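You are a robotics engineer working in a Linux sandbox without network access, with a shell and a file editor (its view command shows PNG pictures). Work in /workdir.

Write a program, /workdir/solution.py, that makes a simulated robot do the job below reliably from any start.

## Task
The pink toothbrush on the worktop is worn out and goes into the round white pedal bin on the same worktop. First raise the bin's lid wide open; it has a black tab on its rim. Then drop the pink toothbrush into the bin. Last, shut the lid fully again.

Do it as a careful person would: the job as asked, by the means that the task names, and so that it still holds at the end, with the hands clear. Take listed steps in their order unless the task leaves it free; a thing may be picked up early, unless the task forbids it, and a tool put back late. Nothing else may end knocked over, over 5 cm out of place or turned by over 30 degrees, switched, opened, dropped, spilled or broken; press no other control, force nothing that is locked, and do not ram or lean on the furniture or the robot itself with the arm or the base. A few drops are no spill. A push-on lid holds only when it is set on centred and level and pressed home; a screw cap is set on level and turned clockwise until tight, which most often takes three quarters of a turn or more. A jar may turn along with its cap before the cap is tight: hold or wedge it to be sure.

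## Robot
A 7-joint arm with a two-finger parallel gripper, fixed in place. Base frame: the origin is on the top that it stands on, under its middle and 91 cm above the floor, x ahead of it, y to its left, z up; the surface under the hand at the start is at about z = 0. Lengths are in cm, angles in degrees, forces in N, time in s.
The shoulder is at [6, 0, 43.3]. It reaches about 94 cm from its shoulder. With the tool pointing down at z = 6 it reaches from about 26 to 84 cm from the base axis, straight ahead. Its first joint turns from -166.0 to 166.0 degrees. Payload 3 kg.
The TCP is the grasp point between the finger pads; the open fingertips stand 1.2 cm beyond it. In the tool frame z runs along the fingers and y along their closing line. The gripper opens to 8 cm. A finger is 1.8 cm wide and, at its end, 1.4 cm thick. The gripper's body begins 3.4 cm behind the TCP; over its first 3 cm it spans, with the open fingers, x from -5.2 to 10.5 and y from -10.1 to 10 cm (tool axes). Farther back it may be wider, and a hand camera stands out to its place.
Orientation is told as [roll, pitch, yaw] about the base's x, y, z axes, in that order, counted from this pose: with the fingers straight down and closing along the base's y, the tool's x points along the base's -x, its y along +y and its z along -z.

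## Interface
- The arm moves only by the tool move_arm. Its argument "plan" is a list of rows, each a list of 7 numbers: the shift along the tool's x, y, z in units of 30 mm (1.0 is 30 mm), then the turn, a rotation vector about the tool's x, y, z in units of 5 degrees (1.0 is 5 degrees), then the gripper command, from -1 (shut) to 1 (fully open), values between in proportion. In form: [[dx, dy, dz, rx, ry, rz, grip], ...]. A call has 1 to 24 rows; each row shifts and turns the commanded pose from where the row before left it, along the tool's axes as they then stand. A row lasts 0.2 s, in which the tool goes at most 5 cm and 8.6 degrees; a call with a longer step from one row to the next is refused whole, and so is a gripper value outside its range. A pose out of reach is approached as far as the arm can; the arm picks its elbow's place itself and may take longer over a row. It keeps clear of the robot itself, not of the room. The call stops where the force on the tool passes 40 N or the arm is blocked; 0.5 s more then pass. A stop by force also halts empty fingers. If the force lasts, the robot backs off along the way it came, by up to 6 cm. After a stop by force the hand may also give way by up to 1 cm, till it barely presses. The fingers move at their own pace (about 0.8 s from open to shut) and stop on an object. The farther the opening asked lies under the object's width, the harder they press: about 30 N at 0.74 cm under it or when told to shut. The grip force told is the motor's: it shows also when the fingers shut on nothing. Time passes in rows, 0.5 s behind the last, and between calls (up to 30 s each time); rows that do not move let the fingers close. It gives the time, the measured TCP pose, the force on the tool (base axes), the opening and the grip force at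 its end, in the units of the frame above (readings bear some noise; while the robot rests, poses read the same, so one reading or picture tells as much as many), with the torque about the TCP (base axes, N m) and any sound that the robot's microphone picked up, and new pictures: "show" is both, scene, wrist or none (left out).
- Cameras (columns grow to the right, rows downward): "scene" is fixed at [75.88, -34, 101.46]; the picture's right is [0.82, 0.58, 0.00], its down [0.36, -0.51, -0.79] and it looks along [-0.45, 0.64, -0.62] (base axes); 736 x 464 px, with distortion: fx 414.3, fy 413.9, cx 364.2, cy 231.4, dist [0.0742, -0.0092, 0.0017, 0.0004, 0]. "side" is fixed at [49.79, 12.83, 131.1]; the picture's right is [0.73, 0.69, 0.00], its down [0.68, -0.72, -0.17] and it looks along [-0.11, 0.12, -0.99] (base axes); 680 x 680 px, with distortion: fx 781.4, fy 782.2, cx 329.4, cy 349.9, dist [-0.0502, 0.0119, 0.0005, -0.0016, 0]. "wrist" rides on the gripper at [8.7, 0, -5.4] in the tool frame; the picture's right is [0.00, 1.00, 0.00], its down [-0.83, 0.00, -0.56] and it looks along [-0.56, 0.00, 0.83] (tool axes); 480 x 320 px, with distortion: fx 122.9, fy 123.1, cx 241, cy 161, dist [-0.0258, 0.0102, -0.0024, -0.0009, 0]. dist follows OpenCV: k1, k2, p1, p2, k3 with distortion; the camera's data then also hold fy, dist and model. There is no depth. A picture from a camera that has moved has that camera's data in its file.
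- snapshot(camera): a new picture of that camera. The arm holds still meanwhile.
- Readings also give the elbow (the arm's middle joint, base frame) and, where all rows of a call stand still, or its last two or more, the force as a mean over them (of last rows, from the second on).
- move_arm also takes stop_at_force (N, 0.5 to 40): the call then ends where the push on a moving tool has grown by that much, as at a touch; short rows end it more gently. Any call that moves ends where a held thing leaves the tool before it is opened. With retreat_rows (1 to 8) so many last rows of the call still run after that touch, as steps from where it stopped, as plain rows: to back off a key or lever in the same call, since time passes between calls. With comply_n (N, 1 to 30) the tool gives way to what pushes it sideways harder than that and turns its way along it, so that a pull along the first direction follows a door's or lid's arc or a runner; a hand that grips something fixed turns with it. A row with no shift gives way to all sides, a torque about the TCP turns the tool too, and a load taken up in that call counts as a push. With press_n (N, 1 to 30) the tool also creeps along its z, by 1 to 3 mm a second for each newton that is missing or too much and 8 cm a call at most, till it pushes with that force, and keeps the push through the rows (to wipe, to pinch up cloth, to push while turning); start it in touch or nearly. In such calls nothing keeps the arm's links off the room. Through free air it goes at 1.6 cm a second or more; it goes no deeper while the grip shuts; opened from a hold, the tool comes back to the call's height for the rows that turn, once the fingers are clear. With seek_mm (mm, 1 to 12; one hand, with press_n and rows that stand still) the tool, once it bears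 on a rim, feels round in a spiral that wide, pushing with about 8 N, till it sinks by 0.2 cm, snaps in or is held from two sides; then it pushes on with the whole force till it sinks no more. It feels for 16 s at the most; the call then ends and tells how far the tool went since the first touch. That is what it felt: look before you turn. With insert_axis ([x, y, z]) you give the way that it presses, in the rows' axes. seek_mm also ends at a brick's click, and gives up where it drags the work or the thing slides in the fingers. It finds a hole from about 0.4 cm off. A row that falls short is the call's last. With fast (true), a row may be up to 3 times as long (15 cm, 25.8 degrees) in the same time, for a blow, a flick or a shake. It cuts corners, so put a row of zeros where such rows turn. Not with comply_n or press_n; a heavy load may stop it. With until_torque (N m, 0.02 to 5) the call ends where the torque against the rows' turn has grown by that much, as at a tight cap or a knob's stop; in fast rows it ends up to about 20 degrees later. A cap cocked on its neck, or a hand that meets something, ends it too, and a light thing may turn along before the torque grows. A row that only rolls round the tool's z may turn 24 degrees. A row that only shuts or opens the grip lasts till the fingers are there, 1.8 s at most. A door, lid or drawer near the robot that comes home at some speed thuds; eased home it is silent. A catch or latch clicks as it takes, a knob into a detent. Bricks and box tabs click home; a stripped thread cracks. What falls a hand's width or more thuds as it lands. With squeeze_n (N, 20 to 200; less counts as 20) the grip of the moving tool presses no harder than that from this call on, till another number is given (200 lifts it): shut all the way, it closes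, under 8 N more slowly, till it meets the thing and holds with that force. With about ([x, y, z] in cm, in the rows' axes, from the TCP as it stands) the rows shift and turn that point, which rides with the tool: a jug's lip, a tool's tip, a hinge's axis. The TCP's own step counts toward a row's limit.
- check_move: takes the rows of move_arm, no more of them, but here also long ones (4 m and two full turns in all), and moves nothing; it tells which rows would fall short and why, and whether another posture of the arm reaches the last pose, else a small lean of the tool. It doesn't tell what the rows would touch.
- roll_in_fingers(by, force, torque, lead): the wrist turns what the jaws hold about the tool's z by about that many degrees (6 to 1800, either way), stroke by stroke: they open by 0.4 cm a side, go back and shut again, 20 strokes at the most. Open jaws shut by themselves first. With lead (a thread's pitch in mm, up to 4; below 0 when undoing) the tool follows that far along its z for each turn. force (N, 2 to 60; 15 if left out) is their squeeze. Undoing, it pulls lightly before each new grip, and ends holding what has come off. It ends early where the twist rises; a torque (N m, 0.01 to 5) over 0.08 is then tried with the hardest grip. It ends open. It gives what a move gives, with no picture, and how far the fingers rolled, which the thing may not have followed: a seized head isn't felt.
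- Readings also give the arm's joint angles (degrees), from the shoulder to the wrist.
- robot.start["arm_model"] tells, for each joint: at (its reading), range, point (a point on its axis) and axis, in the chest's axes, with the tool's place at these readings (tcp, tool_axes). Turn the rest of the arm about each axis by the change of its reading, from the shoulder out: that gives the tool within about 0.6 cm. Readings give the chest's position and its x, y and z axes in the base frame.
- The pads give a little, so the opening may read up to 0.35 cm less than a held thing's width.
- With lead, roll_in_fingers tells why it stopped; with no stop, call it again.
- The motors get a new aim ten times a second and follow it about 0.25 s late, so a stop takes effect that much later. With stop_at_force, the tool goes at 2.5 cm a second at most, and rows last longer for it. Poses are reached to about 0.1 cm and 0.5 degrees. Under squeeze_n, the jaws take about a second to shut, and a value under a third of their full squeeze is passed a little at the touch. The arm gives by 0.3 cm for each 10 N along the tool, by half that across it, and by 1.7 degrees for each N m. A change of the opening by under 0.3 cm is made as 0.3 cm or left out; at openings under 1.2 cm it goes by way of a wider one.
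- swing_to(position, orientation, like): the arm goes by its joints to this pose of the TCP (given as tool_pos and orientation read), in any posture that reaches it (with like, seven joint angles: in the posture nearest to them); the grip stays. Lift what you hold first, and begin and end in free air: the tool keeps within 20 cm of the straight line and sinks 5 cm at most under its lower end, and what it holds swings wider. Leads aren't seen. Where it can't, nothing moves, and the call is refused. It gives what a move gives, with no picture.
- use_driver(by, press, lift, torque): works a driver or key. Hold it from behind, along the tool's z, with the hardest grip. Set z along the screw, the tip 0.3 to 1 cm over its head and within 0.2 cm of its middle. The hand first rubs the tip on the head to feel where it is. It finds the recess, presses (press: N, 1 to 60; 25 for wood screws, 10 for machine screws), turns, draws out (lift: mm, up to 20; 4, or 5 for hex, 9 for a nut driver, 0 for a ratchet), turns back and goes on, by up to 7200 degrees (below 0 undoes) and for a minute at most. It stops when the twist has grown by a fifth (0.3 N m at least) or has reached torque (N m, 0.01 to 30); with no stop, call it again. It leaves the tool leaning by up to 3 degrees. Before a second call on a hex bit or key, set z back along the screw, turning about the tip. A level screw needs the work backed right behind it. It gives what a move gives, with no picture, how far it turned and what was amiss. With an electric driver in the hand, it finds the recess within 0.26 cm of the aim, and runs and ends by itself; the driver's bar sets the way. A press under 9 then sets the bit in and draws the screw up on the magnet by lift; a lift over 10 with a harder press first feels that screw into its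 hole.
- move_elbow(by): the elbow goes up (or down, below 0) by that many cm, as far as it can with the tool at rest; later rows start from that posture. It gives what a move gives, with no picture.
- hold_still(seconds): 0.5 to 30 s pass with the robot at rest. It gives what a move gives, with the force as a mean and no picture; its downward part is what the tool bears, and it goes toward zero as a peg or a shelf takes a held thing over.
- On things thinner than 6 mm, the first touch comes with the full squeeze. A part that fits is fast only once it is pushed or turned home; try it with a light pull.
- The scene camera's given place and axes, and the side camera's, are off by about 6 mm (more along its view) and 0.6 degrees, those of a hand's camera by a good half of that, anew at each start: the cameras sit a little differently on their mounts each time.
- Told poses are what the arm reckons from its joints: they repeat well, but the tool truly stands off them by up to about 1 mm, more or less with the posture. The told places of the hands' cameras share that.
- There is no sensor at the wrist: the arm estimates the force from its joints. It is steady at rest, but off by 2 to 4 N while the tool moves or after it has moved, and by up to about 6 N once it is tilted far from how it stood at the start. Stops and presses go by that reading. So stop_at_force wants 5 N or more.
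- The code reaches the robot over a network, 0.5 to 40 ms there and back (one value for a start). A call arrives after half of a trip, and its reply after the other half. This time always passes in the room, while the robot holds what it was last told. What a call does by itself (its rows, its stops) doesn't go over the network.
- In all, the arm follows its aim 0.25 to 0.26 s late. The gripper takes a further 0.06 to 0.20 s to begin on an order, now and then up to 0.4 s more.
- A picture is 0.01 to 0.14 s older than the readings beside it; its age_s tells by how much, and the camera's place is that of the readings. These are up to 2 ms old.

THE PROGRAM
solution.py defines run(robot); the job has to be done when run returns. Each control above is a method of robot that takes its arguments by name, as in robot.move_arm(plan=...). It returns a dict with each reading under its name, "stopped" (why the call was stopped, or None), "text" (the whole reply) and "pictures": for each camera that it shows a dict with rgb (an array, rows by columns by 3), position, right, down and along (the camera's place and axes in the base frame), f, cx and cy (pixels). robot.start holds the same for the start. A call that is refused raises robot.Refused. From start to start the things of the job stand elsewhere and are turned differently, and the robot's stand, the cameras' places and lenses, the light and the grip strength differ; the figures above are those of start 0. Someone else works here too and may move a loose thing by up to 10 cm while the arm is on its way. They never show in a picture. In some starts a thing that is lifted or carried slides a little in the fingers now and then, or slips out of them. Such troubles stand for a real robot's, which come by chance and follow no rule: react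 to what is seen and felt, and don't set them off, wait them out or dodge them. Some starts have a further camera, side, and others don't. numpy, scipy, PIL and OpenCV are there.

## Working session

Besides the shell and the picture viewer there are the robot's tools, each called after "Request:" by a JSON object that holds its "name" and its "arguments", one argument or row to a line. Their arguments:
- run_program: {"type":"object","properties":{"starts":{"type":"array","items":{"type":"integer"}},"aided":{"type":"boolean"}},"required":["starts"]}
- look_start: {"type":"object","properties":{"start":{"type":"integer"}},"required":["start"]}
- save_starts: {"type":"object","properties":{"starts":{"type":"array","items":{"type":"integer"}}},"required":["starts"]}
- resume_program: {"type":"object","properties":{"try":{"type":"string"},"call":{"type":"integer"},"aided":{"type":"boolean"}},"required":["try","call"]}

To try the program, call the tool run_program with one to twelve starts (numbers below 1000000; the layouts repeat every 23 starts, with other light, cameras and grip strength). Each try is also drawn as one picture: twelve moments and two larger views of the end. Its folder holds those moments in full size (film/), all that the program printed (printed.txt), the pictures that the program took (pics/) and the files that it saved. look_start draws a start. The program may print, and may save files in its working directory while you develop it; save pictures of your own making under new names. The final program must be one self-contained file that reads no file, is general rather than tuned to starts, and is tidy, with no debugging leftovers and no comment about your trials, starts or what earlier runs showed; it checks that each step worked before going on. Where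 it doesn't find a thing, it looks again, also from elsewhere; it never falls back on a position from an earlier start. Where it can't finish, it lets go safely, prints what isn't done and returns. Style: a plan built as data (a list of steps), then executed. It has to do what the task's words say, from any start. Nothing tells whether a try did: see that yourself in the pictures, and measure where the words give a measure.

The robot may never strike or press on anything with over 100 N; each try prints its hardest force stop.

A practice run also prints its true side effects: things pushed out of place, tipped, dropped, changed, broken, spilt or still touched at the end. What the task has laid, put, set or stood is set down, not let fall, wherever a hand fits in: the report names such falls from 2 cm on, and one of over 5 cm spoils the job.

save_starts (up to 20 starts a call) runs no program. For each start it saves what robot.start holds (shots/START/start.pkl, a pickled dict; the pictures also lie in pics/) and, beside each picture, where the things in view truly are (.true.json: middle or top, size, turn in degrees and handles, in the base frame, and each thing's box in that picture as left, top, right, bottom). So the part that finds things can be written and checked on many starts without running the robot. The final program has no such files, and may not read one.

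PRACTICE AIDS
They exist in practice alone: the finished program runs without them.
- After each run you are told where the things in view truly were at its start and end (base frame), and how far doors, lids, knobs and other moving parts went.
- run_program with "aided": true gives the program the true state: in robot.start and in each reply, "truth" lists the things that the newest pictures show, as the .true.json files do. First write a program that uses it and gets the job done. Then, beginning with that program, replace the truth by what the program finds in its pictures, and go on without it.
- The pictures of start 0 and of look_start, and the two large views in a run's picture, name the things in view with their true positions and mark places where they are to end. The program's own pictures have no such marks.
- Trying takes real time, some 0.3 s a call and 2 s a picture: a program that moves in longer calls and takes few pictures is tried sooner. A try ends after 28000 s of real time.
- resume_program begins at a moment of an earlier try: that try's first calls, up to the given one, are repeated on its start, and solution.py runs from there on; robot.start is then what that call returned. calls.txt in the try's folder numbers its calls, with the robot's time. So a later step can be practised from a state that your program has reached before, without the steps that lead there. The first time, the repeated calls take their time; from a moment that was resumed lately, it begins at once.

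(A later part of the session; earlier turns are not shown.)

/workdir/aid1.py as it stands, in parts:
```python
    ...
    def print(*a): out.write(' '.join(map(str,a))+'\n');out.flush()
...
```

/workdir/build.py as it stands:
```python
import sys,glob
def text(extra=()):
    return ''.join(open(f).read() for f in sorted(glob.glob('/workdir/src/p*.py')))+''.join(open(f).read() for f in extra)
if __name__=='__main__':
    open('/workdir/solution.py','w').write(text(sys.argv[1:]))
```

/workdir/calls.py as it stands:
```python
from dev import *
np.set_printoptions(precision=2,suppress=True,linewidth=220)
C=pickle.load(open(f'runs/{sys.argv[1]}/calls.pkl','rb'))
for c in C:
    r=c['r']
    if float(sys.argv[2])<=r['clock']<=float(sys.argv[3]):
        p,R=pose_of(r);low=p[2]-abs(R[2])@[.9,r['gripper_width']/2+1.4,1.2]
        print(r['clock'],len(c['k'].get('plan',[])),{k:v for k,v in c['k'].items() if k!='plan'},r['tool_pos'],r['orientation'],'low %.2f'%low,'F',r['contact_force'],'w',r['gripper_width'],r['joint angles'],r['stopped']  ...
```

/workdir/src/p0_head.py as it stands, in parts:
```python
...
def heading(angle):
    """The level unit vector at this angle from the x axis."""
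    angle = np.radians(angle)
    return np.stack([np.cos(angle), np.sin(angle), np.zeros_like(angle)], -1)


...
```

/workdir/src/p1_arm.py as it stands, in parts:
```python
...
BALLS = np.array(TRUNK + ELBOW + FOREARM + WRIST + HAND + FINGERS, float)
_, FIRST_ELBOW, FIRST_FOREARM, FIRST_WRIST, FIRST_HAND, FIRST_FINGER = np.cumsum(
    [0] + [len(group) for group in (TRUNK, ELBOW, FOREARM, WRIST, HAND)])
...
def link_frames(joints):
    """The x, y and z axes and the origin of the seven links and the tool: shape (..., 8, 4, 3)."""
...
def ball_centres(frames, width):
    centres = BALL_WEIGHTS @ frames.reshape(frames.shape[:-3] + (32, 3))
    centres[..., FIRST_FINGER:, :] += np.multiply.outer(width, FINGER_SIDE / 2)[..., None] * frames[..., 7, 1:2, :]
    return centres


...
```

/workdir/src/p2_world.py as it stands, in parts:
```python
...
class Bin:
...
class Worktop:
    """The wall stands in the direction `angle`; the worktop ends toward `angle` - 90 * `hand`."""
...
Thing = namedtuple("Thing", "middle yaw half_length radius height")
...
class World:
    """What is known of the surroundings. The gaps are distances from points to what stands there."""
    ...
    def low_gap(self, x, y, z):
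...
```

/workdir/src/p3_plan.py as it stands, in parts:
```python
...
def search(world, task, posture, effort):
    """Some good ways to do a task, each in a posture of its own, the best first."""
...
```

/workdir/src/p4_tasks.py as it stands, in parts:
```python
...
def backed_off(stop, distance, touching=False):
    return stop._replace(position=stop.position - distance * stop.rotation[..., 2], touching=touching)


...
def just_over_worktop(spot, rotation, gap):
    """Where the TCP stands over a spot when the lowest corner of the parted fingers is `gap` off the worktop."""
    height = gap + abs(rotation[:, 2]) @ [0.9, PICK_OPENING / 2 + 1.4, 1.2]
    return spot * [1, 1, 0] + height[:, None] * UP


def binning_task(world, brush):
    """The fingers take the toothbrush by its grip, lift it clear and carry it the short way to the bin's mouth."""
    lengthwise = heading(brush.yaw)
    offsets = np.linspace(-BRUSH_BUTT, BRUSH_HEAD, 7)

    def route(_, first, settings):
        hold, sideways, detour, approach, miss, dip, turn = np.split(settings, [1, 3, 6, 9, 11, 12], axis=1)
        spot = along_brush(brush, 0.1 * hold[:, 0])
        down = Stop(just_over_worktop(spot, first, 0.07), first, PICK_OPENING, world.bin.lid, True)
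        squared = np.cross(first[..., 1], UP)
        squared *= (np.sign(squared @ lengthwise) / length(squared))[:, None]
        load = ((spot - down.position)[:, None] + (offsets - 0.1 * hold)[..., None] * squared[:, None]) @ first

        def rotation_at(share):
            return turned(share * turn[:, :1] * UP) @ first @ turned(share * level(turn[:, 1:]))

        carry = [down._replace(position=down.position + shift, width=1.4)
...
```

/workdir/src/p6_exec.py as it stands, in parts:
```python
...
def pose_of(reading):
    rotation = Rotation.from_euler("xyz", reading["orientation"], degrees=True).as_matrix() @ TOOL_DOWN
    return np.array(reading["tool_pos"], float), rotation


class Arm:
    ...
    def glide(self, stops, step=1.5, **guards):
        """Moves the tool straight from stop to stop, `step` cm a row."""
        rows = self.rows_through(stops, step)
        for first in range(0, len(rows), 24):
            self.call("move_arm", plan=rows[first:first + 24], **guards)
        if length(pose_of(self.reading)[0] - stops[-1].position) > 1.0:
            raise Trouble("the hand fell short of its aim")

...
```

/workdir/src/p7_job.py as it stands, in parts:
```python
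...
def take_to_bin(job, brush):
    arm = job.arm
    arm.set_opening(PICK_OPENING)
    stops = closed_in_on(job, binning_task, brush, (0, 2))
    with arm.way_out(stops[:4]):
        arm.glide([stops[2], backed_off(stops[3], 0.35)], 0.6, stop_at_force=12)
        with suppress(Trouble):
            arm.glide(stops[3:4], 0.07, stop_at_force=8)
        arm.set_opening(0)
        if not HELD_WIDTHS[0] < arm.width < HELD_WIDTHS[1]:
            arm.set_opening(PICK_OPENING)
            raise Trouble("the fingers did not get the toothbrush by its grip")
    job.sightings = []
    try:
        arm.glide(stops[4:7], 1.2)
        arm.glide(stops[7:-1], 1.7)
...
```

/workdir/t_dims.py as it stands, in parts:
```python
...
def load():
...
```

```bash
cd /workdir; cat > t_slip.py <<'E'
from dev import *
import re
rows=[]
for run in sorted(glob.glob('runs/0[1-9]*')):
    if not os.path.exists(run+'/calls.pkl') or int(run[5:8])<int(sys.argv[1]): continue
    C=pickle.load(open(run+'/calls.pkl','rb'));txt=open(run+'/out.txt').read().split('\n')
    for n,l in enumerate(txt):
        m=re.search(r'#\d+ \[.*\] w (\S+) \[(.*?)\] t (\S+)',l)
        if not m or not .7<float(m[1])<1.8 or float(m[2].split(',')[2])>3: continue
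        c=[c for c in C if c['r']['clock']==float(m[3])][0];p,R=pose_of(c['r'])
        pl=[x for x in txt[:n] if 'plan binning' in x][-1];g=re.findall(r'\[(.*?)\]',pl)[1].split()
        sg=re.search(r'array\(\[(.*?)\]\), .(\d+)',[x for x in txt[:n] if 'sight' in x and 'array' in x][-1]);grip=np.array([*map(float,sg[1].split(',')),0]);d=heading(float(sg[2]))
        nxt=txt[n+1];s=re.search(r'held thing.*measured one\) \S+ \S+ \[(.*?)\]',nxt)
        tip=p+.6*R[:,2]
        rows.append((np.degrees(np.arcsin(R[:,2]@d)),run[5:],int(run.split('start')[1])%23,(tip-grip)@d,float(m[1]),p[2],c['r']['gripper_force'],np.degrees(np.arcsin(R[2,1])),s and float(s[1].split(',')[2])))
for r in sorted(rows): print('pitch %5.1f %s L%d hold %.1f w %.2f z %.2f F %.0f roll %.1f slip %s'%r)
E
python t_slip.py 17
```

```text
pitch -25.1 018_start122 L7 hold 1.0 w 1.32 z 1.61 F 27 roll -2.4 slip 29.52
pitch -25.0 023_start237 L7 hold 0.9 w 1.34 z 1.63 F 35 roll -2.3 slip None
pitch -24.7 031_start1065 L7 hold 0.9 w 1.32 z 1.66 F 36 roll -2.2 slip None
pitch -24.2 019_start122 L7 hold 0.8 w 1.32 z 1.73 F 27 roll -2.2 slip None
pitch -24.2 031_start245 L15 hold 0.9 w 1.39 z 1.62 F 26 roll 0.4 slip None
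pitch -24.0 031_start236 L6 hold 0.9 w 1.30 z 1.62 F 22 roll 0.5 slip None
pitch -23.9 019_start122 L7 hold 0.9 w 1.37 z 1.58 F 27 roll -2.1 slip 4.52
pitch -23.7 019_start138 L0 hold 0.3 w 1.40 z 1.52 F 24 roll 0.1 slip None
pitch -23.4 022_start167 L6 hold 0.9 w 1.26 z 1.73 F 39 roll 0.7 slip None
pitch -23.1 031_start236 L6 hold 0.9 w 1.30 z 1.68 F 22 roll 0.8 slip 4.29
pitch -22.9 018_start121 L6 hold 0.9 w 1.34 z 1.57 F 28 roll 0.7 slip None
pitch -22.7 022_start178 L17 hold 0.9 w 1.40 z 1.56 F 28 roll 1.4 slip None
pitch -22.4 020_start138 L0 hold 1.0 w 1.33 z 1.73 F 24 roll 2.6 slip None
pitch -22.1 020_start132 L17 hold 0.9 w 1.32 z 1.85 F 28 roll -2.3 slip None
pitch -21.6 022_start201 L17 hold 1.0 w 1.26 z 1.81 F 30 roll 1.0 slip 6.12
pitch -21.3 031_start247 L17 hold 0.9 w 1.26 z 1.80 F 29 roll 0.8 slip 4.77
pitch -21.1 017_start109 L17 hold 1.0 w 1.36 z 1.49 F 22 roll 0.9 slip None
pitch -20.2 022_start155 L17 hold 0.8 w 1.25 z 1.84 F 22 roll -0.2 slip 4.62
pitch -19.0 018_start115 L0 hold 0.9 w 1.39 z 1.55 F 22 roll 1.3 slip 8.55
pitch -18.0 017_start113 L21 hold 1.4 w 1.40 z 1.55 F 43 roll 1.1 slip None
pitch -16.6 017_start105 L13 hold 0.6 w 1.40 z 1.48 F 35 roll 0.3 slip None
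pitch -15.8 017_start107 L15 hold 0.7 w 1.43 z 1.44 F 22 roll 0.4 slip None
pitch -15.5 022_start155 L17 hold 0.5 w 1.43 z 1.61 F 22 roll 1.6 slip None
pitch -15.5 023_start230 L0 hold -1.3 w 1.30 z 1.62 F 29 roll -2.3 slip None
pitch -15.0 022_start201 L17 hold 1.0 w 1.34 z 1.53 F 30 roll 2.1 slip None
pitch -14.9 018_start122 L7 hold 0.3 w 1.01 z 1.56 F 28 roll -2.2 slip None
pitch -14.9 019_start129 L14 hold 0.2 w 1.41 z 1.50 F 39 roll 0.8 slip None
pitch -14.2 018_start122 L7 hold 0.5 w 0.98 z 1.60 F 27 roll -2.6 slip None
pitch -14.2 018_start122 L7 hold 0.6 w 0.98 z 1.56 F 26 roll -2.1 slip None
pitch -14.0 022_start201 L17 hold -0.2 w 1.41 z 1.55 F 30 roll 2.0 slip 4.23
pitch -13.9 018_start122 L7 hold 0.6 w 0.98 z 1.62 F 27 roll -2.4 slip None
pitch -13.8 018_start122 L7 hold 0.6 w 0.98 z 1.68 F 27 roll -2.4 slip None
pitch -13.7 018_start122 L7 hold 0.6 w 0.98 z 1.62 F 27 roll -2.2 slip None
pitch -13.7 018_start116 L1 hold 0.4 w 1.39 z 1.52 F 33 roll -0.2 slip None
pitch -13.6 018_start122 L7 hold 0.6 w 0.98 z 1.62 F 27 roll -2.4 slip None
pitch -13.6 018_start122 L7 hold 0.6 w 0.98 z 1.54 F 27 roll -2.2 slip None
pitch -13.6 018_start122 L7 hold 0.5 w 0.98 z 1.62 F 27 roll -2.1 slip None
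pitch -13.6 018_start122 L7 hold 0.8 w 0.98 z 1.58 F 28 roll -2.3 slip None
pitch -13.5 018_start122 L7 hold 0.5 w 0.98 z 1.61 F 27 roll -2.5 slip None
pitch -13.4 018_start122 L7 hold 0.6 w 0.98 z 1.54 F 27 roll -2.2 slip None
pitch -13.4 018_start122 L7 hold 0.6 w 0.98 z 1.55 F 27 roll -2.1 slip None
pitch -13.3 031_start247 L17 hold -0.1 w 1.40 z 1.59 F 28 roll 2.5 slip None
pitch -12.7 018_start124 L9 hold 1.0 w 1.30 z 1.54 F 44 roll 1.7 slip None
pitch -11.4 031_start243 L13 hold 0.9 w 1.41 z 1.51 F 36 roll 0.6 slip None
pitch -11.1 023_start231 L1 hold 0.2 w 1.41 z 1.49 F 23 roll -0.9 slip None
pitch  -4.4 017_start106 L14 hold 0.1 w 1.41 z 1.35 F 36 roll -0.0 slip None
pitch  -4.2 020_start129 L14 hold 0.0 w 1.41 z 1.37 F 39 roll 0.1 slip None
pitch  -4.2 021_start147 L9 hold 0.7 w 1.41 z 1.42 F 41 roll 2.0 slip None
pitch  -3.2 022_start170 L9 hold 0.2 w 1.41 z 1.32 F 41 roll 0.0 slip 4.61
pitch  -3.1 018_start124 L9 hold 0.2 w 1.39 z 1.35 F 44 roll 0.4 slip 10.34
pitch  -2.9 023_start239 L9 hold 0.1 w 1.40 z 1.37 F 34 roll 0.2 slip None
pitch  -2.7 022_start170 L9 hold 0.1 w 1.40 z 1.31 F 40 roll 0.5 slip None
pitch   0.3 031_start248 L18 hold -0.1 w 1.44 z 1.27 F 27 roll 0.4 slip None
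pitch   1.2 017_start110 L18 hold 0.2 w 1.41 z 1.35 F 37 roll 1.1 slip None
pitch   3.6 023_start241 L11 hold -0.1 w 1.44 z 1.34 F 24 roll -0.1 slip None
pitch   4.1 019_start126 L11 hold -0.3 w 1.41 z 1.35 F 36 roll -0.1 slip None
pitch   4.3 018_start115 L0 hold -1.0 w 1.34 z 1.49 F 22 roll 2.4 slip None
pitch   5.6 022_start150 L12 hold -1.0 w 1.42 z 1.42 F 23 roll 1.1 slip None
pitch   5.7 031_start242 L12 hold -1.0 w 1.37 z 1.45 F 34 roll 0.8 slip None
pitch   5.7 017_start104 L12 hold -0.9 w 1.37 z 1.38 F 38 roll 0.9 slip None
pitch   6.5 023_start232 L2 hold -0.2 w 1.43 z 1.40 F 33 roll -0.5 slip None
pitch   8.2 023_start234 L4 hold -0.4 w 1.43 z 1.43 F 22 roll 0.2 slip None
pitch   8.6 017_start111 L19 hold -0.8 w 1.40 z 1.51 F 30 roll 2.2 slip None
pitch   9.5 017_start103 L11 hold -0.2 w 1.40 z 1.37 F 30 roll 0.3 slip None
pitch  10.0 018_start120 L5 hold -0.4 w 1.41 z 1.46 F 37 roll 0.0 slip 4.18
pitch  10.1 018_start120 L5 hold -0.5 w 1.41 z 1.42 F 37 roll -0.5 slip None
pitch  10.3 031_start1060 L2 hold -0.5 w 1.42 z 1.42 F 40 roll 0.5 slip None
pitch  10.5 023_start235 L5 hold -0.5 w 1.40 z 1.48 F 37 roll -0.8 slip None
pitch  11.0 023_start233 L3 hold 1.2 w 1.36 z 1.46 F 28 roll -0.4 slip None
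pitch  13.9 017_start112 L20 hold -1.1 w 1.37 z 1.59 F 42 roll -1.5 slip None
pitch  14.6 021_start132 L17 hold 1.3 w 1.34 z 1.55 F 28 roll 0.8 slip None
pitch  15.7 023_start238 L8 hold -1.1 w 1.39 z 1.46 F 37 roll 0.2 slip None
pitch  16.6 018_start118 L3 hold -0.8 w 1.44 z 1.46 F 26 roll -0.2 slip None
pitch  17.0 023_start233 L3 hold -0.2 w 1.42 z 1.45 F 28 roll 0.1 slip 8.54
pitch  17.8 018_start119 L4 hold -0.8 w 1.42 z 1.49 F 29 roll -0.3 slip None
pitch  18.0 031_start244 L14 hold -0.3 w 1.39 z 1.52 F 44 roll 0.4 slip None
pitch  19.1 018_start117 L2 hold -1.1 w 1.42 z 1.49 F 21 roll 0.4 slip None
pitch  19.4 021_start135 L20 hold 0.1 w 1.39 z 1.56 F 40 roll 0.1 slip None
pitch  19.7 018_start123 L8 hold -1.3 w 1.40 z 1.47 F 26 roll 0.2 slip None
pitch  19.9 022_start169 L8 hold -1.2 w 1.41 z 1.48 F 28 roll 0.6 slip None
pitch  20.2 031_start249 L19 hold 0.2 w 1.43 z 1.50 F 26 roll 0.5 slip None
pitch  20.2 022_start157 L19 hold 0.1 w 1.44 z 1.53 F 21 roll 0.9 slip None
pitch  21.2 022_start160 L22 hold -2.0 w 1.38 z 1.55 F 30 roll -0.3 slip None
pitch  21.6 023_start233 L3 hold -0.7 w 1.42 z 1.65 F 28 roll 2.4 slip 5.12
pitch  21.7 021_start140 L2 hold -1.6 w 1.36 z 1.56 F 21 roll 0.5 slip 4.29
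pitch  21.8 022_start164 L3 hold -0.8 w 1.41 z 1.64 F 42 roll 2.4 slip None
pitch  22.3 031_start250 L20 hold -2.0 w 1.35 z 1.63 F 38 roll -2.2 slip None
pitch  22.5 018_start114 L22 hold -1.7 w 1.36 z 1.56 F 39 roll -0.5 slip None
pitch  22.7 031_start246 L16 hold -0.6 w 1.43 z 1.62 F 25 roll 1.3 slip None
pitch  22.7 021_start140 L2 hold -1.5 w 1.40 z 1.51 F 21 roll 0.3 slip None
pitch  23.2 017_start125 L10 hold -1.0 w 1.39 z 1.50 F 28 roll 0.6 slip None
pitch  23.3 017_start111 L19 hold -0.2 w 1.40 z 1.62 F 30 roll -2.1 slip None
pitch  23.4 020_start134 L19 hold -2.5 w 1.33 z 1.71 F 38 roll -2.3 slip None
pitch  23.4 021_start137 L22 hold -2.4 w 1.38 z 1.59 F 22 roll 0.2 slip None
pitch  23.4 023_start240 L10 hold -1.0 w 1.40 z 1.53 F 32 roll 1.0 slip None
pitch  23.5 018_start148 L10 hold -0.9 w 1.43 z 1.54 F 26 roll 0.5 slip None
pitch  23.6 017_start108 L16 hold -1.2 w 1.40 z 1.58 F 37 roll 1.3 slip None
pitch  24.1 020_start135 L20 hold -2.5 w 1.36 z 1.63 F 41 roll -0.5 slip None
pitch  24.2 021_start131 L16 hold -2.5 w 1.38 z 1.67 F 21 roll 2.1 slip None
```

```bash
cd /workdir; python calls.py 022_start155 85 94 | cut -c1-190; python calls.py 031_start247 100 107 | cut -c1-190;  python calls.py 022_start201 95 102 | cut -c1-190; grep -n "RAISED" runs/022_start155/out.txt runs/031_start247/out.txt runs/022_start201/out.txt runs/022_start167/out.txt| cut -c1-100; cat > t_near.py <<'E'
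from dev import *
np.set_printoptions(precision=2,suppress=True,linewidth=200)
C=pickle.load(open(f'runs/{sys.argv[1]}/calls.pkl','rb'));S=pickle.load(open(f'runs/{sys.argv[1]}/shots.pkl','rb'))
c=min(C,key=lambda c:abs(c['r']['clock']-float(sys.argv[2])));r=c['r']
w=World(Worktop(*c['world'][0]),Bin(*c['world'][1]),[Thing(*x) for x in S[-1]['world'][2]])
cen=ball_centres(link_frames(np.array(r['joint angles'])),r['gripper_width'])
g=w.low_gap(*cen.T.copy())-BALLS[:,4]
for k in np.argsort(g[FIRST_ELBOW:])[:5]+FIRST_ELBOW: print(k,BALLS[k],cen[k],'%.2f'%g[k])
print(r['torque'],r['contact_force'])
E
python t_near.py 022_start155 92; python t_near.py 031_start247 105
```

```text
85.2 1 {} [2.46, -25.48, 9.83] [-1.1, 21.6, -168.8] low 8.33 F [-1.1, -0.3, 1.2] w 3.59 [-75.8, 19.4, -18.9, 161.5, 75.9, 27.6, -1.4] 
87.3 5 {} [5.65, -24.63, 3.95] [-0.7, 21.2, -163.8] low 2.47 F [-2.9, 0.4, 0.4] w 3.59 [-74.9, 33.5, -11.3, 154.5, 94.8, 27.0, -17.6] 
89.5 5 {'stop_at_force': 12} [6.19, -24.37, 1.78] [0.0, 21.1, -164.1] low 0.34 F [-3.1, -2.6, 1.1] w 3.59 [-74.9, 38.4, -10.3, 151.7, 101.8, 27.8, -23.2] 
91.0 5 {'stop_at_force': 8} [6.35, -24.35, 1.56] [-0.4, 20.8, -164.2] low 0.10 F [-2.1, -1.7, 1.7] w 3.59 [-74.5, 38.9, -10.0, 151.4, 102.1, 27.4, -22.8] 
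92.2 1 {} [6.35, -24.41, 1.84] [-0.2, 20.8, -164.3] low 0.39 F [-1.7, -1.4, 10.0] w 1.25 [-74.5, 38.3, -10.1, 151.7, 101.9, 27.4, -22.6] 
100.1 5 {} [5.74, -24.54, 3.85] [0.3, 21.7, -162.7] low 2.39 F [-0.2, -0.7, 0.1] w 3.6 [-73.6, 34.0, -12.8, 154.5, 96.1, 28.5, -19.8] 
102.3 5 {'stop_at_force': 12} [6.5, -24.39, 1.9] [1.2, 21.5, -162.3] low 0.39 F [1.3, 2.9, 1.4] w 3.6 [-73.2, 38.3, -11.5, 152.0, 102.5, 29.3, -24.9] 
104.0 6 {'stop_at_force': 8} [6.61, -24.27, 1.56] [1.2, 21.5, -162.3] low 0.05 F [-0.4, 1.3, 0.2] w 3.6 [-74.2, 38.9, -10.5, 151.6, 103.3, 28.8, -25.8] 
105.1 1 {} [6.61, -24.39, 1.8] [0.9, 21.8, -162.5] low 0.32 F [1.5, -0.9, 10.5] w 1.26 [-74.3, 38.4, -10.6, 151.8, 101.9, 28.9, -24.5] 
95.4 5 {} [5.63, -24.58, 3.94] [0.6, 21.6, -163.1] low 2.46 F [-2.6, 0.8, 0.7] w 3.59 [-79.7, 33.2, -7.9, 154.5, 95.9, 25.6, -20.8] 
97.5 5 {'stop_at_force': 12} [6.24, -24.34, 1.79] [0.9, 22.0, -162.5] low 0.29 F [-3.0, 1.4, 1.1] w 3.59 [-79.5, 38.0, -7.1, 151.7, 100.6, 26.5, -25.4] 
98.8 4 {'stop_at_force': 8} [6.35, -24.28, 1.6] [0.9, 22.0, -162.5] low 0.10 F [-0.9, 0.6, -0.2] w 3.59 [-79.4, 38.5, -7.0, 151.4, 101.3, 26.6, -25.9] 
100.0 1 {} [6.33, -24.38, 1.81] [1.1, 22.0, -162.6] low 0.32 F [-0.4, -0.8, 6.4] w 1.26 [-79.4, 38.0, -7.1, 151.6, 101.1, 26.6, -25.6] 
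runs/022_start155/out.txt:24: 152 call RAISED a move was stopped (stopped in row 6: the held thing l
runs/031_start247/out.txt:24: 273 call RAISED a move was stopped (stopped in row 6: the held thing l
runs/022_start201/out.txt:24: 195 call RAISED a move was stopped (stopped in row 8: the held thing l
runs/022_start201/out.txt:37: 242 call RAISED a move was stopped (stopped in row 4: the held thing l
runs/022_start167/out.txt:33: 301 call RAISED a move was stopped (stopped in row 19: the force on th
42 [ 7.   0.   9.  -4.6  1.4] [  7.25 -33.57   6.11] 0.91
35 [ 7.   0.   8.  -5.5  2.2] [  6.67 -32.69   6.95] 1.08
41 [ 7.   0.  -9.  -4.6  1.4] [  2.34 -16.25   6.16] 2.11
29 [ 7.   0.  -8.  -5.5  2.2] [  2.31 -17.3    7.  ] 2.13
36 [ 7.   0.  -7.6 -8.3  2.8] [  1.47 -17.96   9.62] 2.16
[-0.06, -0.06, -0.11] [-1.7, -1.4, 10.0]
42 [ 7.   0.   9.  -4.6  1.4] [  7.62 -33.43   6.2 ] 1.00
35 [ 7.   0.   8.  -5.5  2.2] [  7.   -32.56   7.02] 1.05
36 [ 7.   0.  -7.6 -8.3  2.8] [  1.39 -17.93   9.38] 2.13
29 [ 7.   0.  -8.  -5.5  2.2] [  2.28 -17.28   6.78] 2.14
41 [ 7.   0.  -9.  -4.6  1.4] [  2.31 -16.23   5.93] 2.19
[-0.08, 0.25, 0.1] [1.5, -0.9, 10.5]
```

```bash
cd /workdir; cat > t_rise.py <<'E'
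from dev import *
rows=[]
for run in sorted(glob.glob('runs/0[1-9]*')):
    if not os.path.exists(run+'/calls.pkl') or int(run[5:8])<int(sys.argv[1]) or '018_start122' in run: continue
    C=pickle.load(open(run+'/calls.pkl','rb'))
    for n,c in enumerate(C):
        r=c['r']
        if len(c['k'].get('plan',[]))==1 and c['k']['plan'][0][6]==-1 and r['tool_pos'][2]<3 and C[n-1]['r']['gripper_width']>3:
            a=C[n-1]['r'];p,R=pose_of(a);low=p[2]-abs(R[2])@[.9,a['gripper_width']/2+1.4,1.2]
            rows.append((np.degrees(np.arcsin(R[2,0])),np.degrees(np.arcsin(R[2,1])),low,a['contact_force'][2],r['tool_pos'][2]-p[2],r['contact_force'][2],r['gripper_width'],run[5:]))
A=np.array([r[:7] for r in rows])
for lo,hi in((-30,-19),(-19,-10),(-10,10),(10,19),(19,30)):
    print('tilt',lo,hi)
    print('   ',' | '.join('%.0f,%.0f l%.2f F%.0f r%.2f F%.0f w%.2f'%r[:7] for r in sorted(rows,key=lambda r:r[2]) if lo<=r[0]<hi))
E
python t_rise.py 17
```

```text
tilt -30 -19
    -24,3 l0.05 F-0 r0.08 F2 w1.33
tilt -19 -10
    -17,-0 l0.05 F0 r-0.01 F0 w1.44 | -17,0 l0.06 F-0 r0.00 F-0 w1.40 | -16,-2 l0.09 F2 r0.00 F2 w1.30 | -18,1 l0.09 F1 r-0.01 F0 w1.40 | -11,1 l0.13 F2 r-0.01 F2 w1.41
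tilt -10 10
    9,0 l0.02 F2 r0.00 F2 w1.40 | 0,0 l0.03 F1 r0.01 F2 w1.44 | 6,1 l0.06 F0 r-0.01 F0 w1.37 | 4,-0 l0.07 F1 r0.01 F1 w1.44 | 4,-0 l0.07 F2 r0.01 F1 w1.41 | 3,0 l0.07 F-0 r0.00 F0 w1.41 | -9,2 l0.08 F2 r-0.01 F2 w1.40 | 3,0 l0.08 F-1 r-0.01 F-2 w1.40 | 7,-0 l0.08 F2 r0.00 F2 w1.43 | 4,0 l0.08 F1 r0.02 F1 w1.41 | 4,-0 l0.08 F1 r0.00 F0 w1.41 | 1,1 l0.09 F1 r-0.02 F1 w1.41 | 3,0 l0.09 F1 r-0.01 F-0 w1.39 | 3,0 l0.11 F2 r0.00 F2 w1.40 | 5,2 l0.12 F1 r-0.01 F1 w1.34 | 8,0 l0.12 F2 r-0.01 F1 w1.43 | 6,1 l0.13 F1 r-0.05 F0 w1.42 | 6,1 l0.13 F1 r-0.01 F1 w1.37 | 4,2 l0.48 F0 r-0.43 F-1 w1.41
tilt 10 19
    15,2 l0.02 F1 r0.00 F0 w1.34 | 16,0 l0.02 F2 r0.00 F2 w1.43 | 17,0 l0.04 F1 r-0.01 F1 w1.42 | 16,0 l0.05 F-1 r0.00 F-1 w1.39 | 14,2 l0.06 F0 r0.00 F1 w1.41 | 15,1 l0.07 F1 r0.00 F1 w1.41 | 11,0 l0.07 F-1 r0.00 F-0 w1.42 | 13,3 l0.08 F2 r0.00 F3 w1.40 | 18,0 l0.08 F1 r-0.01 F1 w1.42 | 13,2 l0.09 F-1 r-0.01 F-0 w1.30 | 11,-0 l0.10 F0 r-0.01 F0 w1.36 | 11,-1 l0.10 F-1 r-0.01 F-1 w1.41 | 10,-1 l0.10 F-2 r-0.01 F-2 w1.40 | 14,-1 l0.11 F0 r0.01 F0 w1.37 | 14,-0 l0.12 F1 r0.01 F1 w1.39 | 10,0 l0.12 F-0 r0.00 F-1 w1.41 | 15,1 l0.13 F0 r-0.01 F0 w1.34 | 18,0 l0.13 F-0 r-0.05 F0 w1.39 | 15,2 l0.13 F2 r-0.01 F2 w1.43 | 10,-0 l0.14 F0 r-0.09 F0 w1.41
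tilt 19 30
    24,-2 l0.01 F-0 r-0.01 F-1 w1.37 | 22,1 l0.01 F4 r-0.02 F1 w1.36 | 23,1 l0.02 F3 r-0.01 F-1 w1.39 | 25,-2 l0.02 F0 r0.02 F1 w1.34 | 24,1 l0.02 F2 r-0.01 F2 w1.40 | 24,-2 l0.03 F3 r0.23 F4 w1.32 | 24,0 l0.03 F2 r0.10 F3 w1.30 | 24,-2 l0.03 F1 r0.02 F1 w1.35 | 20,0 l0.04 F-1 r-0.01 F-1 w1.40 | 21,0 l0.04 F-2 r-0.01 F-2 w1.43 | 21,1 l0.05 F1 r-0.01 F1 w1.44 | 23,0 l0.05 F-1 r-0.01 F-1 w1.40 | 19,0 l0.05 F1 r-0.01 F-0 w1.42 | 22,1 l0.05 F0 r0.24 F10 w1.26 | 20,0 l0.05 F0 r-0.01 F0 w1.41 | 25,-2 l0.05 F1 r0.02 F2 w1.32 | 24,0 l0.05 F1 r0.00 F0 w1.40 | 24,0 l0.05 F2 r0.00 F3 w1.43 | 24,1 l0.06 F-0 r-0.01 F-0 w1.40 | 20,1 l0.06 F1 r-0.02 F1 w1.39 | 23,-2 l0.06 F2 r-0.02 F2 w1.40 | 25,-2 l0.07 F1 r0.05 F2 w1.33 | 22,2 l0.07 F-1 r-0.01 F-1 w1.41 | 23,-0 l0.07 F0 r0.01 F1 w1.36 | 26,2 l0.07 F0 r0.01 F1 w1.38 | 24,1 l0.08 F0 r-0.01 F0 w1.34 | 22,0 l0.09 F-1 r0.00 F-1 w1.36 | 21,-0 l0.09 F-1 r0.00 F-0 w1.38 | 21,-0 l0.10 F2 r0.28 F10 w1.25 | 23,1 l0.10 F-1 r-0.01 F-1 w1.43 | 22,1 l0.10 F-0 r0.21 F6 w1.26 | 24,0 l0.12 F0 r0.00 F1 w1.38 | 24,1 l0.12 F1 r0.05 F3 w1.30 | 19,0 l0.12 F0 r0.00 F0 w1.39 | 22,2 l0.13 F1 r-0.06 F1 w1.42 | 24,0 l0.14 F0 r0.00 F0 w1.39 | 24,-1 l0.14 F2 r0.00 F2 w1.36 | 23,1 l0.14 F3 r-0.12 F2 w1.40 | 24,-2 l0.14 F-1 r0.00 F-1 w1.32 | 24,1 l0.21 F1 r0.03 F4 w1.26
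```

```bash
cd /workdir; python - <<'E'
p='src/p4_tasks.py';s=open(p).read()
s=s.replace("just_over_worktop(spot, first, 0.07)","just_over_worktop(spot, first, -0.1)")
s=s.replace('''    """The fingers take the toothbrush by its grip, lift it clear and carry it the short way to the bin's mouth."""''','''    """The fingertips touch down round the toothbrush's grip, lift it clear and carry it to the bin's mouth."""''')
open(p,'w').write(s)
p='src/p7_job.py';s=open(p).read()
s=s.replace("backed_off(stops[3], 0.35)], 0.6, stop_at_force=12)","backed_off(stops[3], 0.55)], 0.6, stop_at_force=12)")
s=s.replace("arm.glide(stops[3:4], 0.07, stop_at_force=8)","arm.glide(stops[3:4], 0.07, stop_at_force=15)")
open(p,'w').write(s)
E
python build.py dbg.py; python -c "
for s in (270,293,316,259,282,260,283,251,252,253,269,263): print(s,s%23,end='; ')"
```

```text
270 17; 293 17; 316 17; 259 6; 282 6; 260 7; 283 7; 251 21; 252 22; 253 0; 269 16; 263 10; 
```

Request:
{"name": "run_program", "arguments": {
  "starts": [270,293,316,259,282,260,283,251,252,253,269,263]
}}

```text
start 270: the program ran to its end; ended at 181 s after 94 calls; force stops 0; side effects: none; picture: runs/032_start270/film.png
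truly, at the start (base frame, cm): pedal bin lid middle [42.4, -22.4, 36.3], turned to -0.0 degrees (shut 0.0, open 94.0); toothbrush middle [4.2, -24.5, 0.8], turned -177.0 degrees; pedal bin middle [42.5, -22.3, 17.3], turned -40.0 degrees
truly, at the end (base frame, cm): pedal bin lid middle [42.0, -22.7, 36.3], turned to -0.0 degrees (shut 0.0, open 94.0); pedal bin middle [42.0, -22.6, 17.3], turned -41.0 degrees
truly, parts that move: pedal bin lid turns from 0 (shut) to 94 (open) degrees: -0 at the start, -0 to 88.3 on the way, -0 at the end; pedal turns from 0 (shut) to 6 (open) degrees: -0 at the start, -0 to -0 on the way, -0 at the end; soap dispenser pump slides from 0 (shut) to 13 (open) mm: -0 at the start, -0 to -0 on the way, -0 at the end
Done: the toothbrush is in the bin and the lid is shut.

start 293: the program ran to its end; ended at 183 s after 88 calls; force stops 0; side effects: none; picture: runs/032_start293/film.png
truly, at the start (base frame, cm): pedal bin lid middle [42.4, -22.4, 36.3], turned to -0.0 degrees (shut 0.0, open 94.0); toothbrush middle [4.2, -24.5, 0.8], turned -176.0 degrees; pedal bin middle [42.5, -22.3, 17.3], turned -40.0 degrees
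truly, at the end (base frame, cm): pedal bin lid middle [42.1, -22.6, 36.3], turned to -0.0 degrees (shut 0.0, open 94.0); pedal bin middle [42.1, -22.6, 17.3], turned -41.0 degrees
truly, parts that move: pedal bin lid turns from 0 (shut) to 94 (open) degrees: -0 at the start, -0 to 87.7 on the way, -0 at the end; pedal turns from 0 (shut) to 6 (open) degrees: -0 at the start, -0 to -0 on the way, -0 at the end; top sink unit drawer slides from 0 (shut) to 475 (open) mm: 0 at the start, 0 to 0 on the way, 0 at the end; soap dispenser pump slides from 0 (shut) to 13 (open) mm: -0 at the start, -0 to -0 on the way, -0 at the end; second sink unit drawer slides from 0 (shut) to 475 (open) mm: 0 at the start, 0 to 0 on the way, 0 at the end; third sink unit drawer slides from 0 (shut) to 475 (open) mm: 0 at the start, 0 to 0 on the way, 0 at the end
Done: the toothbrush is in the bin and the lid is shut.

start 316: the program ran to its end; ended at 224 s after 125 calls; force stops 0; side effects: none; picture: runs/032_start316/film.png
truly, at the start (base frame, cm): pedal bin lid middle [42.4, -22.4, 36.3], turned to -0.0 degrees (shut 0.0, open 94.0); toothbrush middle [4.2, -24.5, 0.8], turned -177.0 degrees; pedal bin middle [42.5, -22.3, 17.3], turned -40.0 degrees
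truly, at the end (base frame, cm): pedal bin lid middle [41.7, -22.2, 36.3], turned to -0.0 degrees (shut 0.0, open 94.0); pedal bin middle [41.7, -22.1, 17.3], turned -43.0 degrees
truly, parts that move: pedal bin lid turns from 0 (shut) to 94 (open) degrees: -0 at the start, -0 to 88.1 on the way, -0 at the end; pedal turns from 0 (shut) to 6 (open) degrees: -0 at the start, -0 to -0 on the way, -0 at the end; top sink unit drawer slides from 0 (shut) to 475 (open) mm: 0 at the start, 0 to 0 on the way, 0 at the end; soap dispenser pump slides from 0 (shut) to 13 (open) mm: -0 at the start, -0 to -0 on the way, -0 at the end
drop the toothbrush into the bin: the toothbrush lies otherwise than it did
Done: the toothbrush is in the bin and the lid is shut.

start 259: the program ran to its end; ended at 340 s after 169 calls; force stops 1, the hardest at 40 N; side effects: none; picture: runs/032_start259/film.png
truly, at the start (base frame, cm): pedal bin lid middle [42.0, 19.7, 36.3], turned to -0.0 degrees (shut 0.0, open 94.0); toothbrush middle [13.0, -21.6, 0.8], turned -15.0 degrees; pedal bin middle [42.1, 19.7, 17.3], turned -88.0 degrees
truly, at the end (base frame, cm): pedal bin lid middle [42.2, 19.5, 36.3], turned to -0.0 degrees (shut 0.0, open 94.0); pedal bin middle [42.3, 19.5, 17.3], turned -88.0 degrees
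truly, parts that move: pedal bin lid turns from 0 (shut) to 94 (open) degrees: -0 at the start, -0 to 89.6 on the way, -0 at the end; soap dispenser pump slides from 0 (shut) to 13 (open) mm: -0 at the start, -0 to -0 on the way, -0 at the end; pedal turns from 0 (shut) to 6 (open) degrees: -0 at the start, -0 to -0 on the way, -0 at the end; top sink unit drawer slides from 0 (shut) to 475 (open) mm: 0 at the start, 0 to 0 on the way, 0 at the end; second sink unit drawer slides from 0 (shut) to 475 (open) mm: 0 at the start, 0 to 0 on the way, 0 at the end
drop the toothbrush into the bin: a move was stopped (stopped in row 12: the force on the tool passed its limit at 40 N (the readings are from after the stop); the commanded pose is now the measured one)
drop the toothbrush into the bin: there is no room for the hand
Done: the toothbrush is in the bin and the lid is shut.

start 282: the program ran to its end; ended at 230 s after 113 calls; force stops 0; side effects: none; picture: runs/032_start282/film.png
truly, at the start (base frame, cm): pedal bin lid middle [42.0, 19.7, 36.3], turned to -0.0 degrees (shut 0.0, open 94.0); toothbrush middle [13.0, -21.6, 0.8], turned -15.0 degrees; pedal bin middle [42.1, 19.7, 17.3], turned -88.0 degrees
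truly, at the end (base frame, cm): pedal bin lid middle [42.0, 19.6, 36.3], turned to -0.0 degrees (shut 0.0, open 94.0); pedal bin middle [42.1, 19.6, 17.3], turned -88.0 degrees
truly, parts that move: pedal bin lid turns from 0 (shut) to 94 (open) degrees: -0 at the start, -0 to 90.3 on the way, -0 at the end; soap dispenser pump slides from 0 (shut) to 13 (open) mm: -0 at the start, -0 to -0 on the way, -0 at the end; pedal turns from 0 (shut) to 6 (open) degrees: -0 at the start, -0 to -0 on the way, -0 at the end
Done: the toothbrush is in the bin and the lid is shut.

start 260: the program ran to its end; ended at 680 s after 278 calls; force stops 1, the hardest at 40 N; side effects: none; picture: runs/032_start260/film.png
truly, at the start (base frame, cm): pedal bin lid middle [17.0, -46.1, 36.3], turned to -0.0 degrees (shut 0.0, open 94.0); toothbrush middle [4.3, -25.9, 0.8], turned -178.0 degrees; pedal bin middle [17.1, -46.1, 17.3], turned -67.0 degrees
truly, at the end (base frame, cm): pedal bin lid middle [29.8, -40.6, 47.5], turned to 89.8 degrees (shut 0.0, open 94.0); toothbrush middle [15.0, -24.7, 0.8], turned -159.0 degrees; pedal bin middle [17.1, -46.1, 17.3], turned -67.0 degrees
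truly, parts that move: pedal bin lid turns from 0 (shut) to 94 (open) degrees: -0 at the start, -0 to 89.8 on the way, 89.8 at the end; pedal turns from 0 (shut) to 6 (open) degrees: -0 at the start, -0 to -0 on the way, -0 at the end; soap dispenser pump slides from 0 (shut) to 13 (open) mm: -0 at the start, -0 to -0 on the way, -0 at the end
drop the toothbrush into the bin: a move was stopped (stopped in row 1: the force on the tool passed its limit at 40 N (the readings are from after the stop); the commanded pose is now the measured one)
drop the toothbrush into the bin: there is no room for the hand
drop the toothbrush into the bin: the planned motion no longer fits
drop the toothbrush into the bin: there is no room for the hand
drop the toothbrush into the bin: there is no room for the hand
drop the toothbrush into the bin: there is no room for the hand
drop the toothbrush into the bin: there is no room for the hand
drop the toothbrush into the bin: there is no room for the hand
drop the toothbrush into the bin: there is no room for the hand
drop the toothbrush into the bin: there is no room for the hand
drop the toothbrush into the bin: there is no room for the hand
drop the toothbrush into the bin: there is no room for the hand
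drop the toothbrush into the bin: there is no room for the hand
drop the toothbrush into the bin: there is no room for the hand
Not done: drop the toothbrush into the bin; shut the lid; take the hand clear

start 283: the program ran to its end; ended at 307 s after 164 calls; force stops 0; side effects: none; picture: runs/032_start283/film.png
truly, at the start (base frame, cm): pedal bin lid middle [17.0, -46.1, 36.3], turned to -0.0 degrees (shut 0.0, open 94.0); toothbrush middle [4.3, -25.9, 0.8], turned -178.0 degrees; pedal bin middle [17.1, -46.1, 17.3], turned -67.0 degrees
truly, at the end (base frame, cm): pedal bin lid middle [17.0, -46.1, 36.3], turned to -0.0 degrees (shut 0.0, open 94.0); pedal bin middle [17.1, -46.1, 17.3], turned -67.0 degrees
truly, parts that move: pedal bin lid turns from 0 (shut) to 94 (open) degrees: -0 at the start, -0 to 90.4 on the way, -0 at the end; pedal turns from 0 (shut) to 6 (open) degrees: -0 at the start, -0 to -0 on the way, -0 at the end; top sink unit drawer slides from 0 (shut) to 475 (open) mm: 0 at the start, 0 to 0 on the way, 0 at the end; second sink unit drawer slides from 0 (shut) to 475 (open) mm: 0 at the start, 0 to 0 on the way, 0 at the end; soap dispenser pump slides from 0 (shut) to 13 (open) mm: -0 at the start, -0 to -0 on the way, -0 at the end; third sink unit drawer slides from 0 (shut) to 475 (open) mm: 0 at the start, 0 to 0 on the way, 0 at the end
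drop the toothbrush into the bin: the toothbrush lies otherwise than it did
drop the toothbrush into the bin: there is no room for the hand
Done: the toothbrush is in the bin and the lid is shut.

start 251: the program ran to its end; ended at 291 s after 181 calls; force stops 1, the hardest at 40 N; side effects: none; picture: runs/032_start251/film.png
truly, at the start (base frame, cm): pedal bin lid middle [48.8, 16.9, 36.3], turned to -0.0 degrees (shut 0.0, open 94.0); toothbrush middle [0.8, -20.8, 0.8], turned 45.0 degrees; pedal bin middle [48.8, 17.0, 17.3], turned 12.0 degrees
truly, at the end (base frame, cm): pedal bin lid middle [48.8, 16.9, 36.3], turned to -0.0 degrees (shut 0.0, open 94.0); pedal bin middle [48.8, 17.0, 17.3], turned 12.0 degrees
truly, parts that move: pedal bin lid turns from 0 (shut) to 94 (open) degrees: -0 at the start, -0 to 90.2 on the way, -0 at the end; pedal turns from 0 (shut) to 6 (open) degrees: -0 at the start, -0 to -0 on the way, -0 at the end; top sink unit drawer slides from 0 (shut) to 475 (open) mm: 0 at the start, 0 to 0 on the way, 0 at the end
drop the toothbrush into the bin: a move was stopped (stopped in row 1: the force on the tool passed its limit at 40 N (the readings are from after the stop); the commanded pose is now the measured one)
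drop the toothbrush into the bin: the toothbrush lies otherwise than it did
drop the toothbrush into the bin: a move was stopped (stopped in row 8: the held thing left the tool; the commanded pose is now the measured one)
drop the toothbrush into the bin: a move was stopped (stopped in row 5: the held thing left the tool; the commanded pose is now the measured one)
Done: the toothbrush is in the bin and the lid is shut.

start 252: the program ran to its end; ended at 216 s after 118 calls; force stops 1, the hardest at 40 N; side effects: none; picture: runs/032_start252/film.png
truly, at the start (base frame, cm): pedal bin lid middle [35.1, -51.7, 36.3], turned to -0.0 degrees (shut 0.0, open 94.0); toothbrush middle [12.1, -21.8, 0.8], turned -169.0 degrees; pedal bin middle [35.2, -51.7, 17.3], turned -71.0 degrees
truly, at the end (base frame, cm): pedal bin lid middle [33.2, -51.5, 36.3], turned to -0.0 degrees (shut 0.0, open 94.0); pedal bin middle [33.3, -51.5, 17.3], turned -76.0 degrees
truly, parts that move: pedal bin lid turns from 0 (shut) to 94 (open) degrees: -0 at the start, -0 to 88 on the way, -0 at the end; pedal turns from 0 (shut) to 6 (open) degrees: -0 at the start, -0 to -0 on the way, -0 at the end; top sink unit drawer slides from 0 (shut) to 475 (open) mm: 0 at the start, 0 to 0 on the way, 0 at the end; soap dispenser pump slides from 0 (shut) to 13 (open) mm: -0 at the start, -0 to -0 on the way, -0 at the end; second sink unit drawer slides from 0 (shut) to 475 (open) mm: 0 at the start, 0 to 0 on the way, 0 at the end
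drop the toothbrush into the bin: a move was stopped (stopped in row 1: the force on the tool passed its limit at 40 N (the readings are from after the stop); the commanded pose is now the measured one)
Done: the toothbrush is in the bin and the lid is shut.

start 253: the program ran to its end; ended at 232 s after 126 calls; force stops 0; side effects: none; picture: runs/032_start253/film.png
truly, at the start (base frame, cm): pedal bin lid middle [49.7, 28.1, 36.3], turned to -0.0 degrees (shut 0.0, open 94.0); toothbrush middle [27.3, 9.9, 0.8], turned -78.0 degrees; pedal bin middle [49.8, 28.1, 17.3], turned -85.0 degrees
truly, at the end (base frame, cm): pedal bin lid middle [49.7, 27.9, 36.3], turned to -0.0 degrees (shut 0.0, open 94.0); pedal bin middle [49.8, 27.9, 17.3], turned -84.0 degrees
truly, parts that move: pedal bin lid turns from 0 (shut) to 94 (open) degrees: -0 at the start, -0 to 90.3 on the way, -0 at the end; soap dispenser pump slides from 0 (shut) to 13 (open) mm: -0 at the start, -0 to -0 on the way, -0 at the end; pedal turns from 0 (shut) to 6 (open) degrees: -0 at the start, -0 to -0 on the way, -0 at the end; top sink unit drawer slides from 0 (shut) to 475 (open) mm: 0 at the start, 0 to 0 on the way, 0 at the end; second sink unit drawer slides from 0 (shut) to 475 (open) mm: 0 at the start, 0 to 0 on the way, 0 at the end
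drop the toothbrush into the bin: a move was stopped (stopped in row 6: the held thing left the tool; the commanded pose is now the measured one)
Done: the toothbrush is in the bin and the lid is shut.

start 269: the program ran to its end; ended at 167 s after 88 calls; force stops 0; side effects: none; picture: runs/032_start269/film.png
truly, at the start (base frame, cm): pedal bin lid middle [41.3, -25.6, 36.3], turned to -0.0 degrees (shut 0.0, open 94.0); toothbrush middle [-0.8, -22.6, 0.8], turned 156.0 degrees; pedal bin middle [41.4, -25.5, 17.3], turned -44.0 degrees
truly, at the end (base frame, cm): pedal bin lid middle [41.1, -25.5, 36.3], turned to -0.0 degrees (shut 0.0, open 94.0); pedal bin middle [41.2, -25.4, 17.3], turned -44.0 degrees
truly, parts that move: pedal bin lid turns from 0 (shut) to 94 (open) degrees: -0 at the start, -0 to 90.4 on the way, -0 at the end; pedal turns from 0 (shut) to 6 (open) degrees: -0 at the start, -0 to -0 on the way, -0 at the end; top sink unit drawer slides from 0 (shut) to 475 (open) mm: 0 at the start, 0 to 0 on the way, 0 at the end; soap dispenser pump slides from 0 (shut) to 13 (open) mm: -0 at the start, -0 to -0 on the way, -0 at the end
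Done: the toothbrush is in the bin and the lid is shut.

start 263: the program ran to its end; ended at 204 s after 116 calls; force stops 0; side effects: none; picture: runs/032_start263/film.png
truly, at the start (base frame, cm): pedal bin lid middle [32.3, 37.9, 36.3], turned to -0.0 degrees (shut 0.0, open 94.0); toothbrush middle [24.6, -8.6, 0.8], turned -151.0 degrees; pedal bin middle [32.3, 37.8, 17.3], turned -156.0 degrees
truly, at the end (base frame, cm): pedal bin lid middle [32.3, 37.6, 36.3], turned to -0.0 degrees (shut 0.0, open 94.0); pedal bin middle [32.4, 37.6, 17.3], turned -156.0 degrees
truly, parts that move: pedal bin lid turns from 0 (shut) to 94 (open) degrees: -0 at the start, -0 to 89.5 on the way, -0 at the end; pedal turns from 0 (shut) to 6 (open) degrees: -0 at the start, -0 to -0 on the way, -0 at the end; top sink unit drawer slides from 0 (shut) to 475 (open) mm: 0 at the start, 0 to 0 on the way, 0 at the end; second sink unit drawer slides from 0 (shut) to 475 (open) mm: 0 at the start, 0 to 0 on the way, 0 at the end; soap dispenser pump slides from 0 (shut) to 13 (open) mm: -0 at the start, -0 to -0 on the way, -0 at the end
drop the toothbrush into the bin: the toothbrush lies otherwise than it did
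Done: the toothbrush is in the bin and the lid is shut.
```

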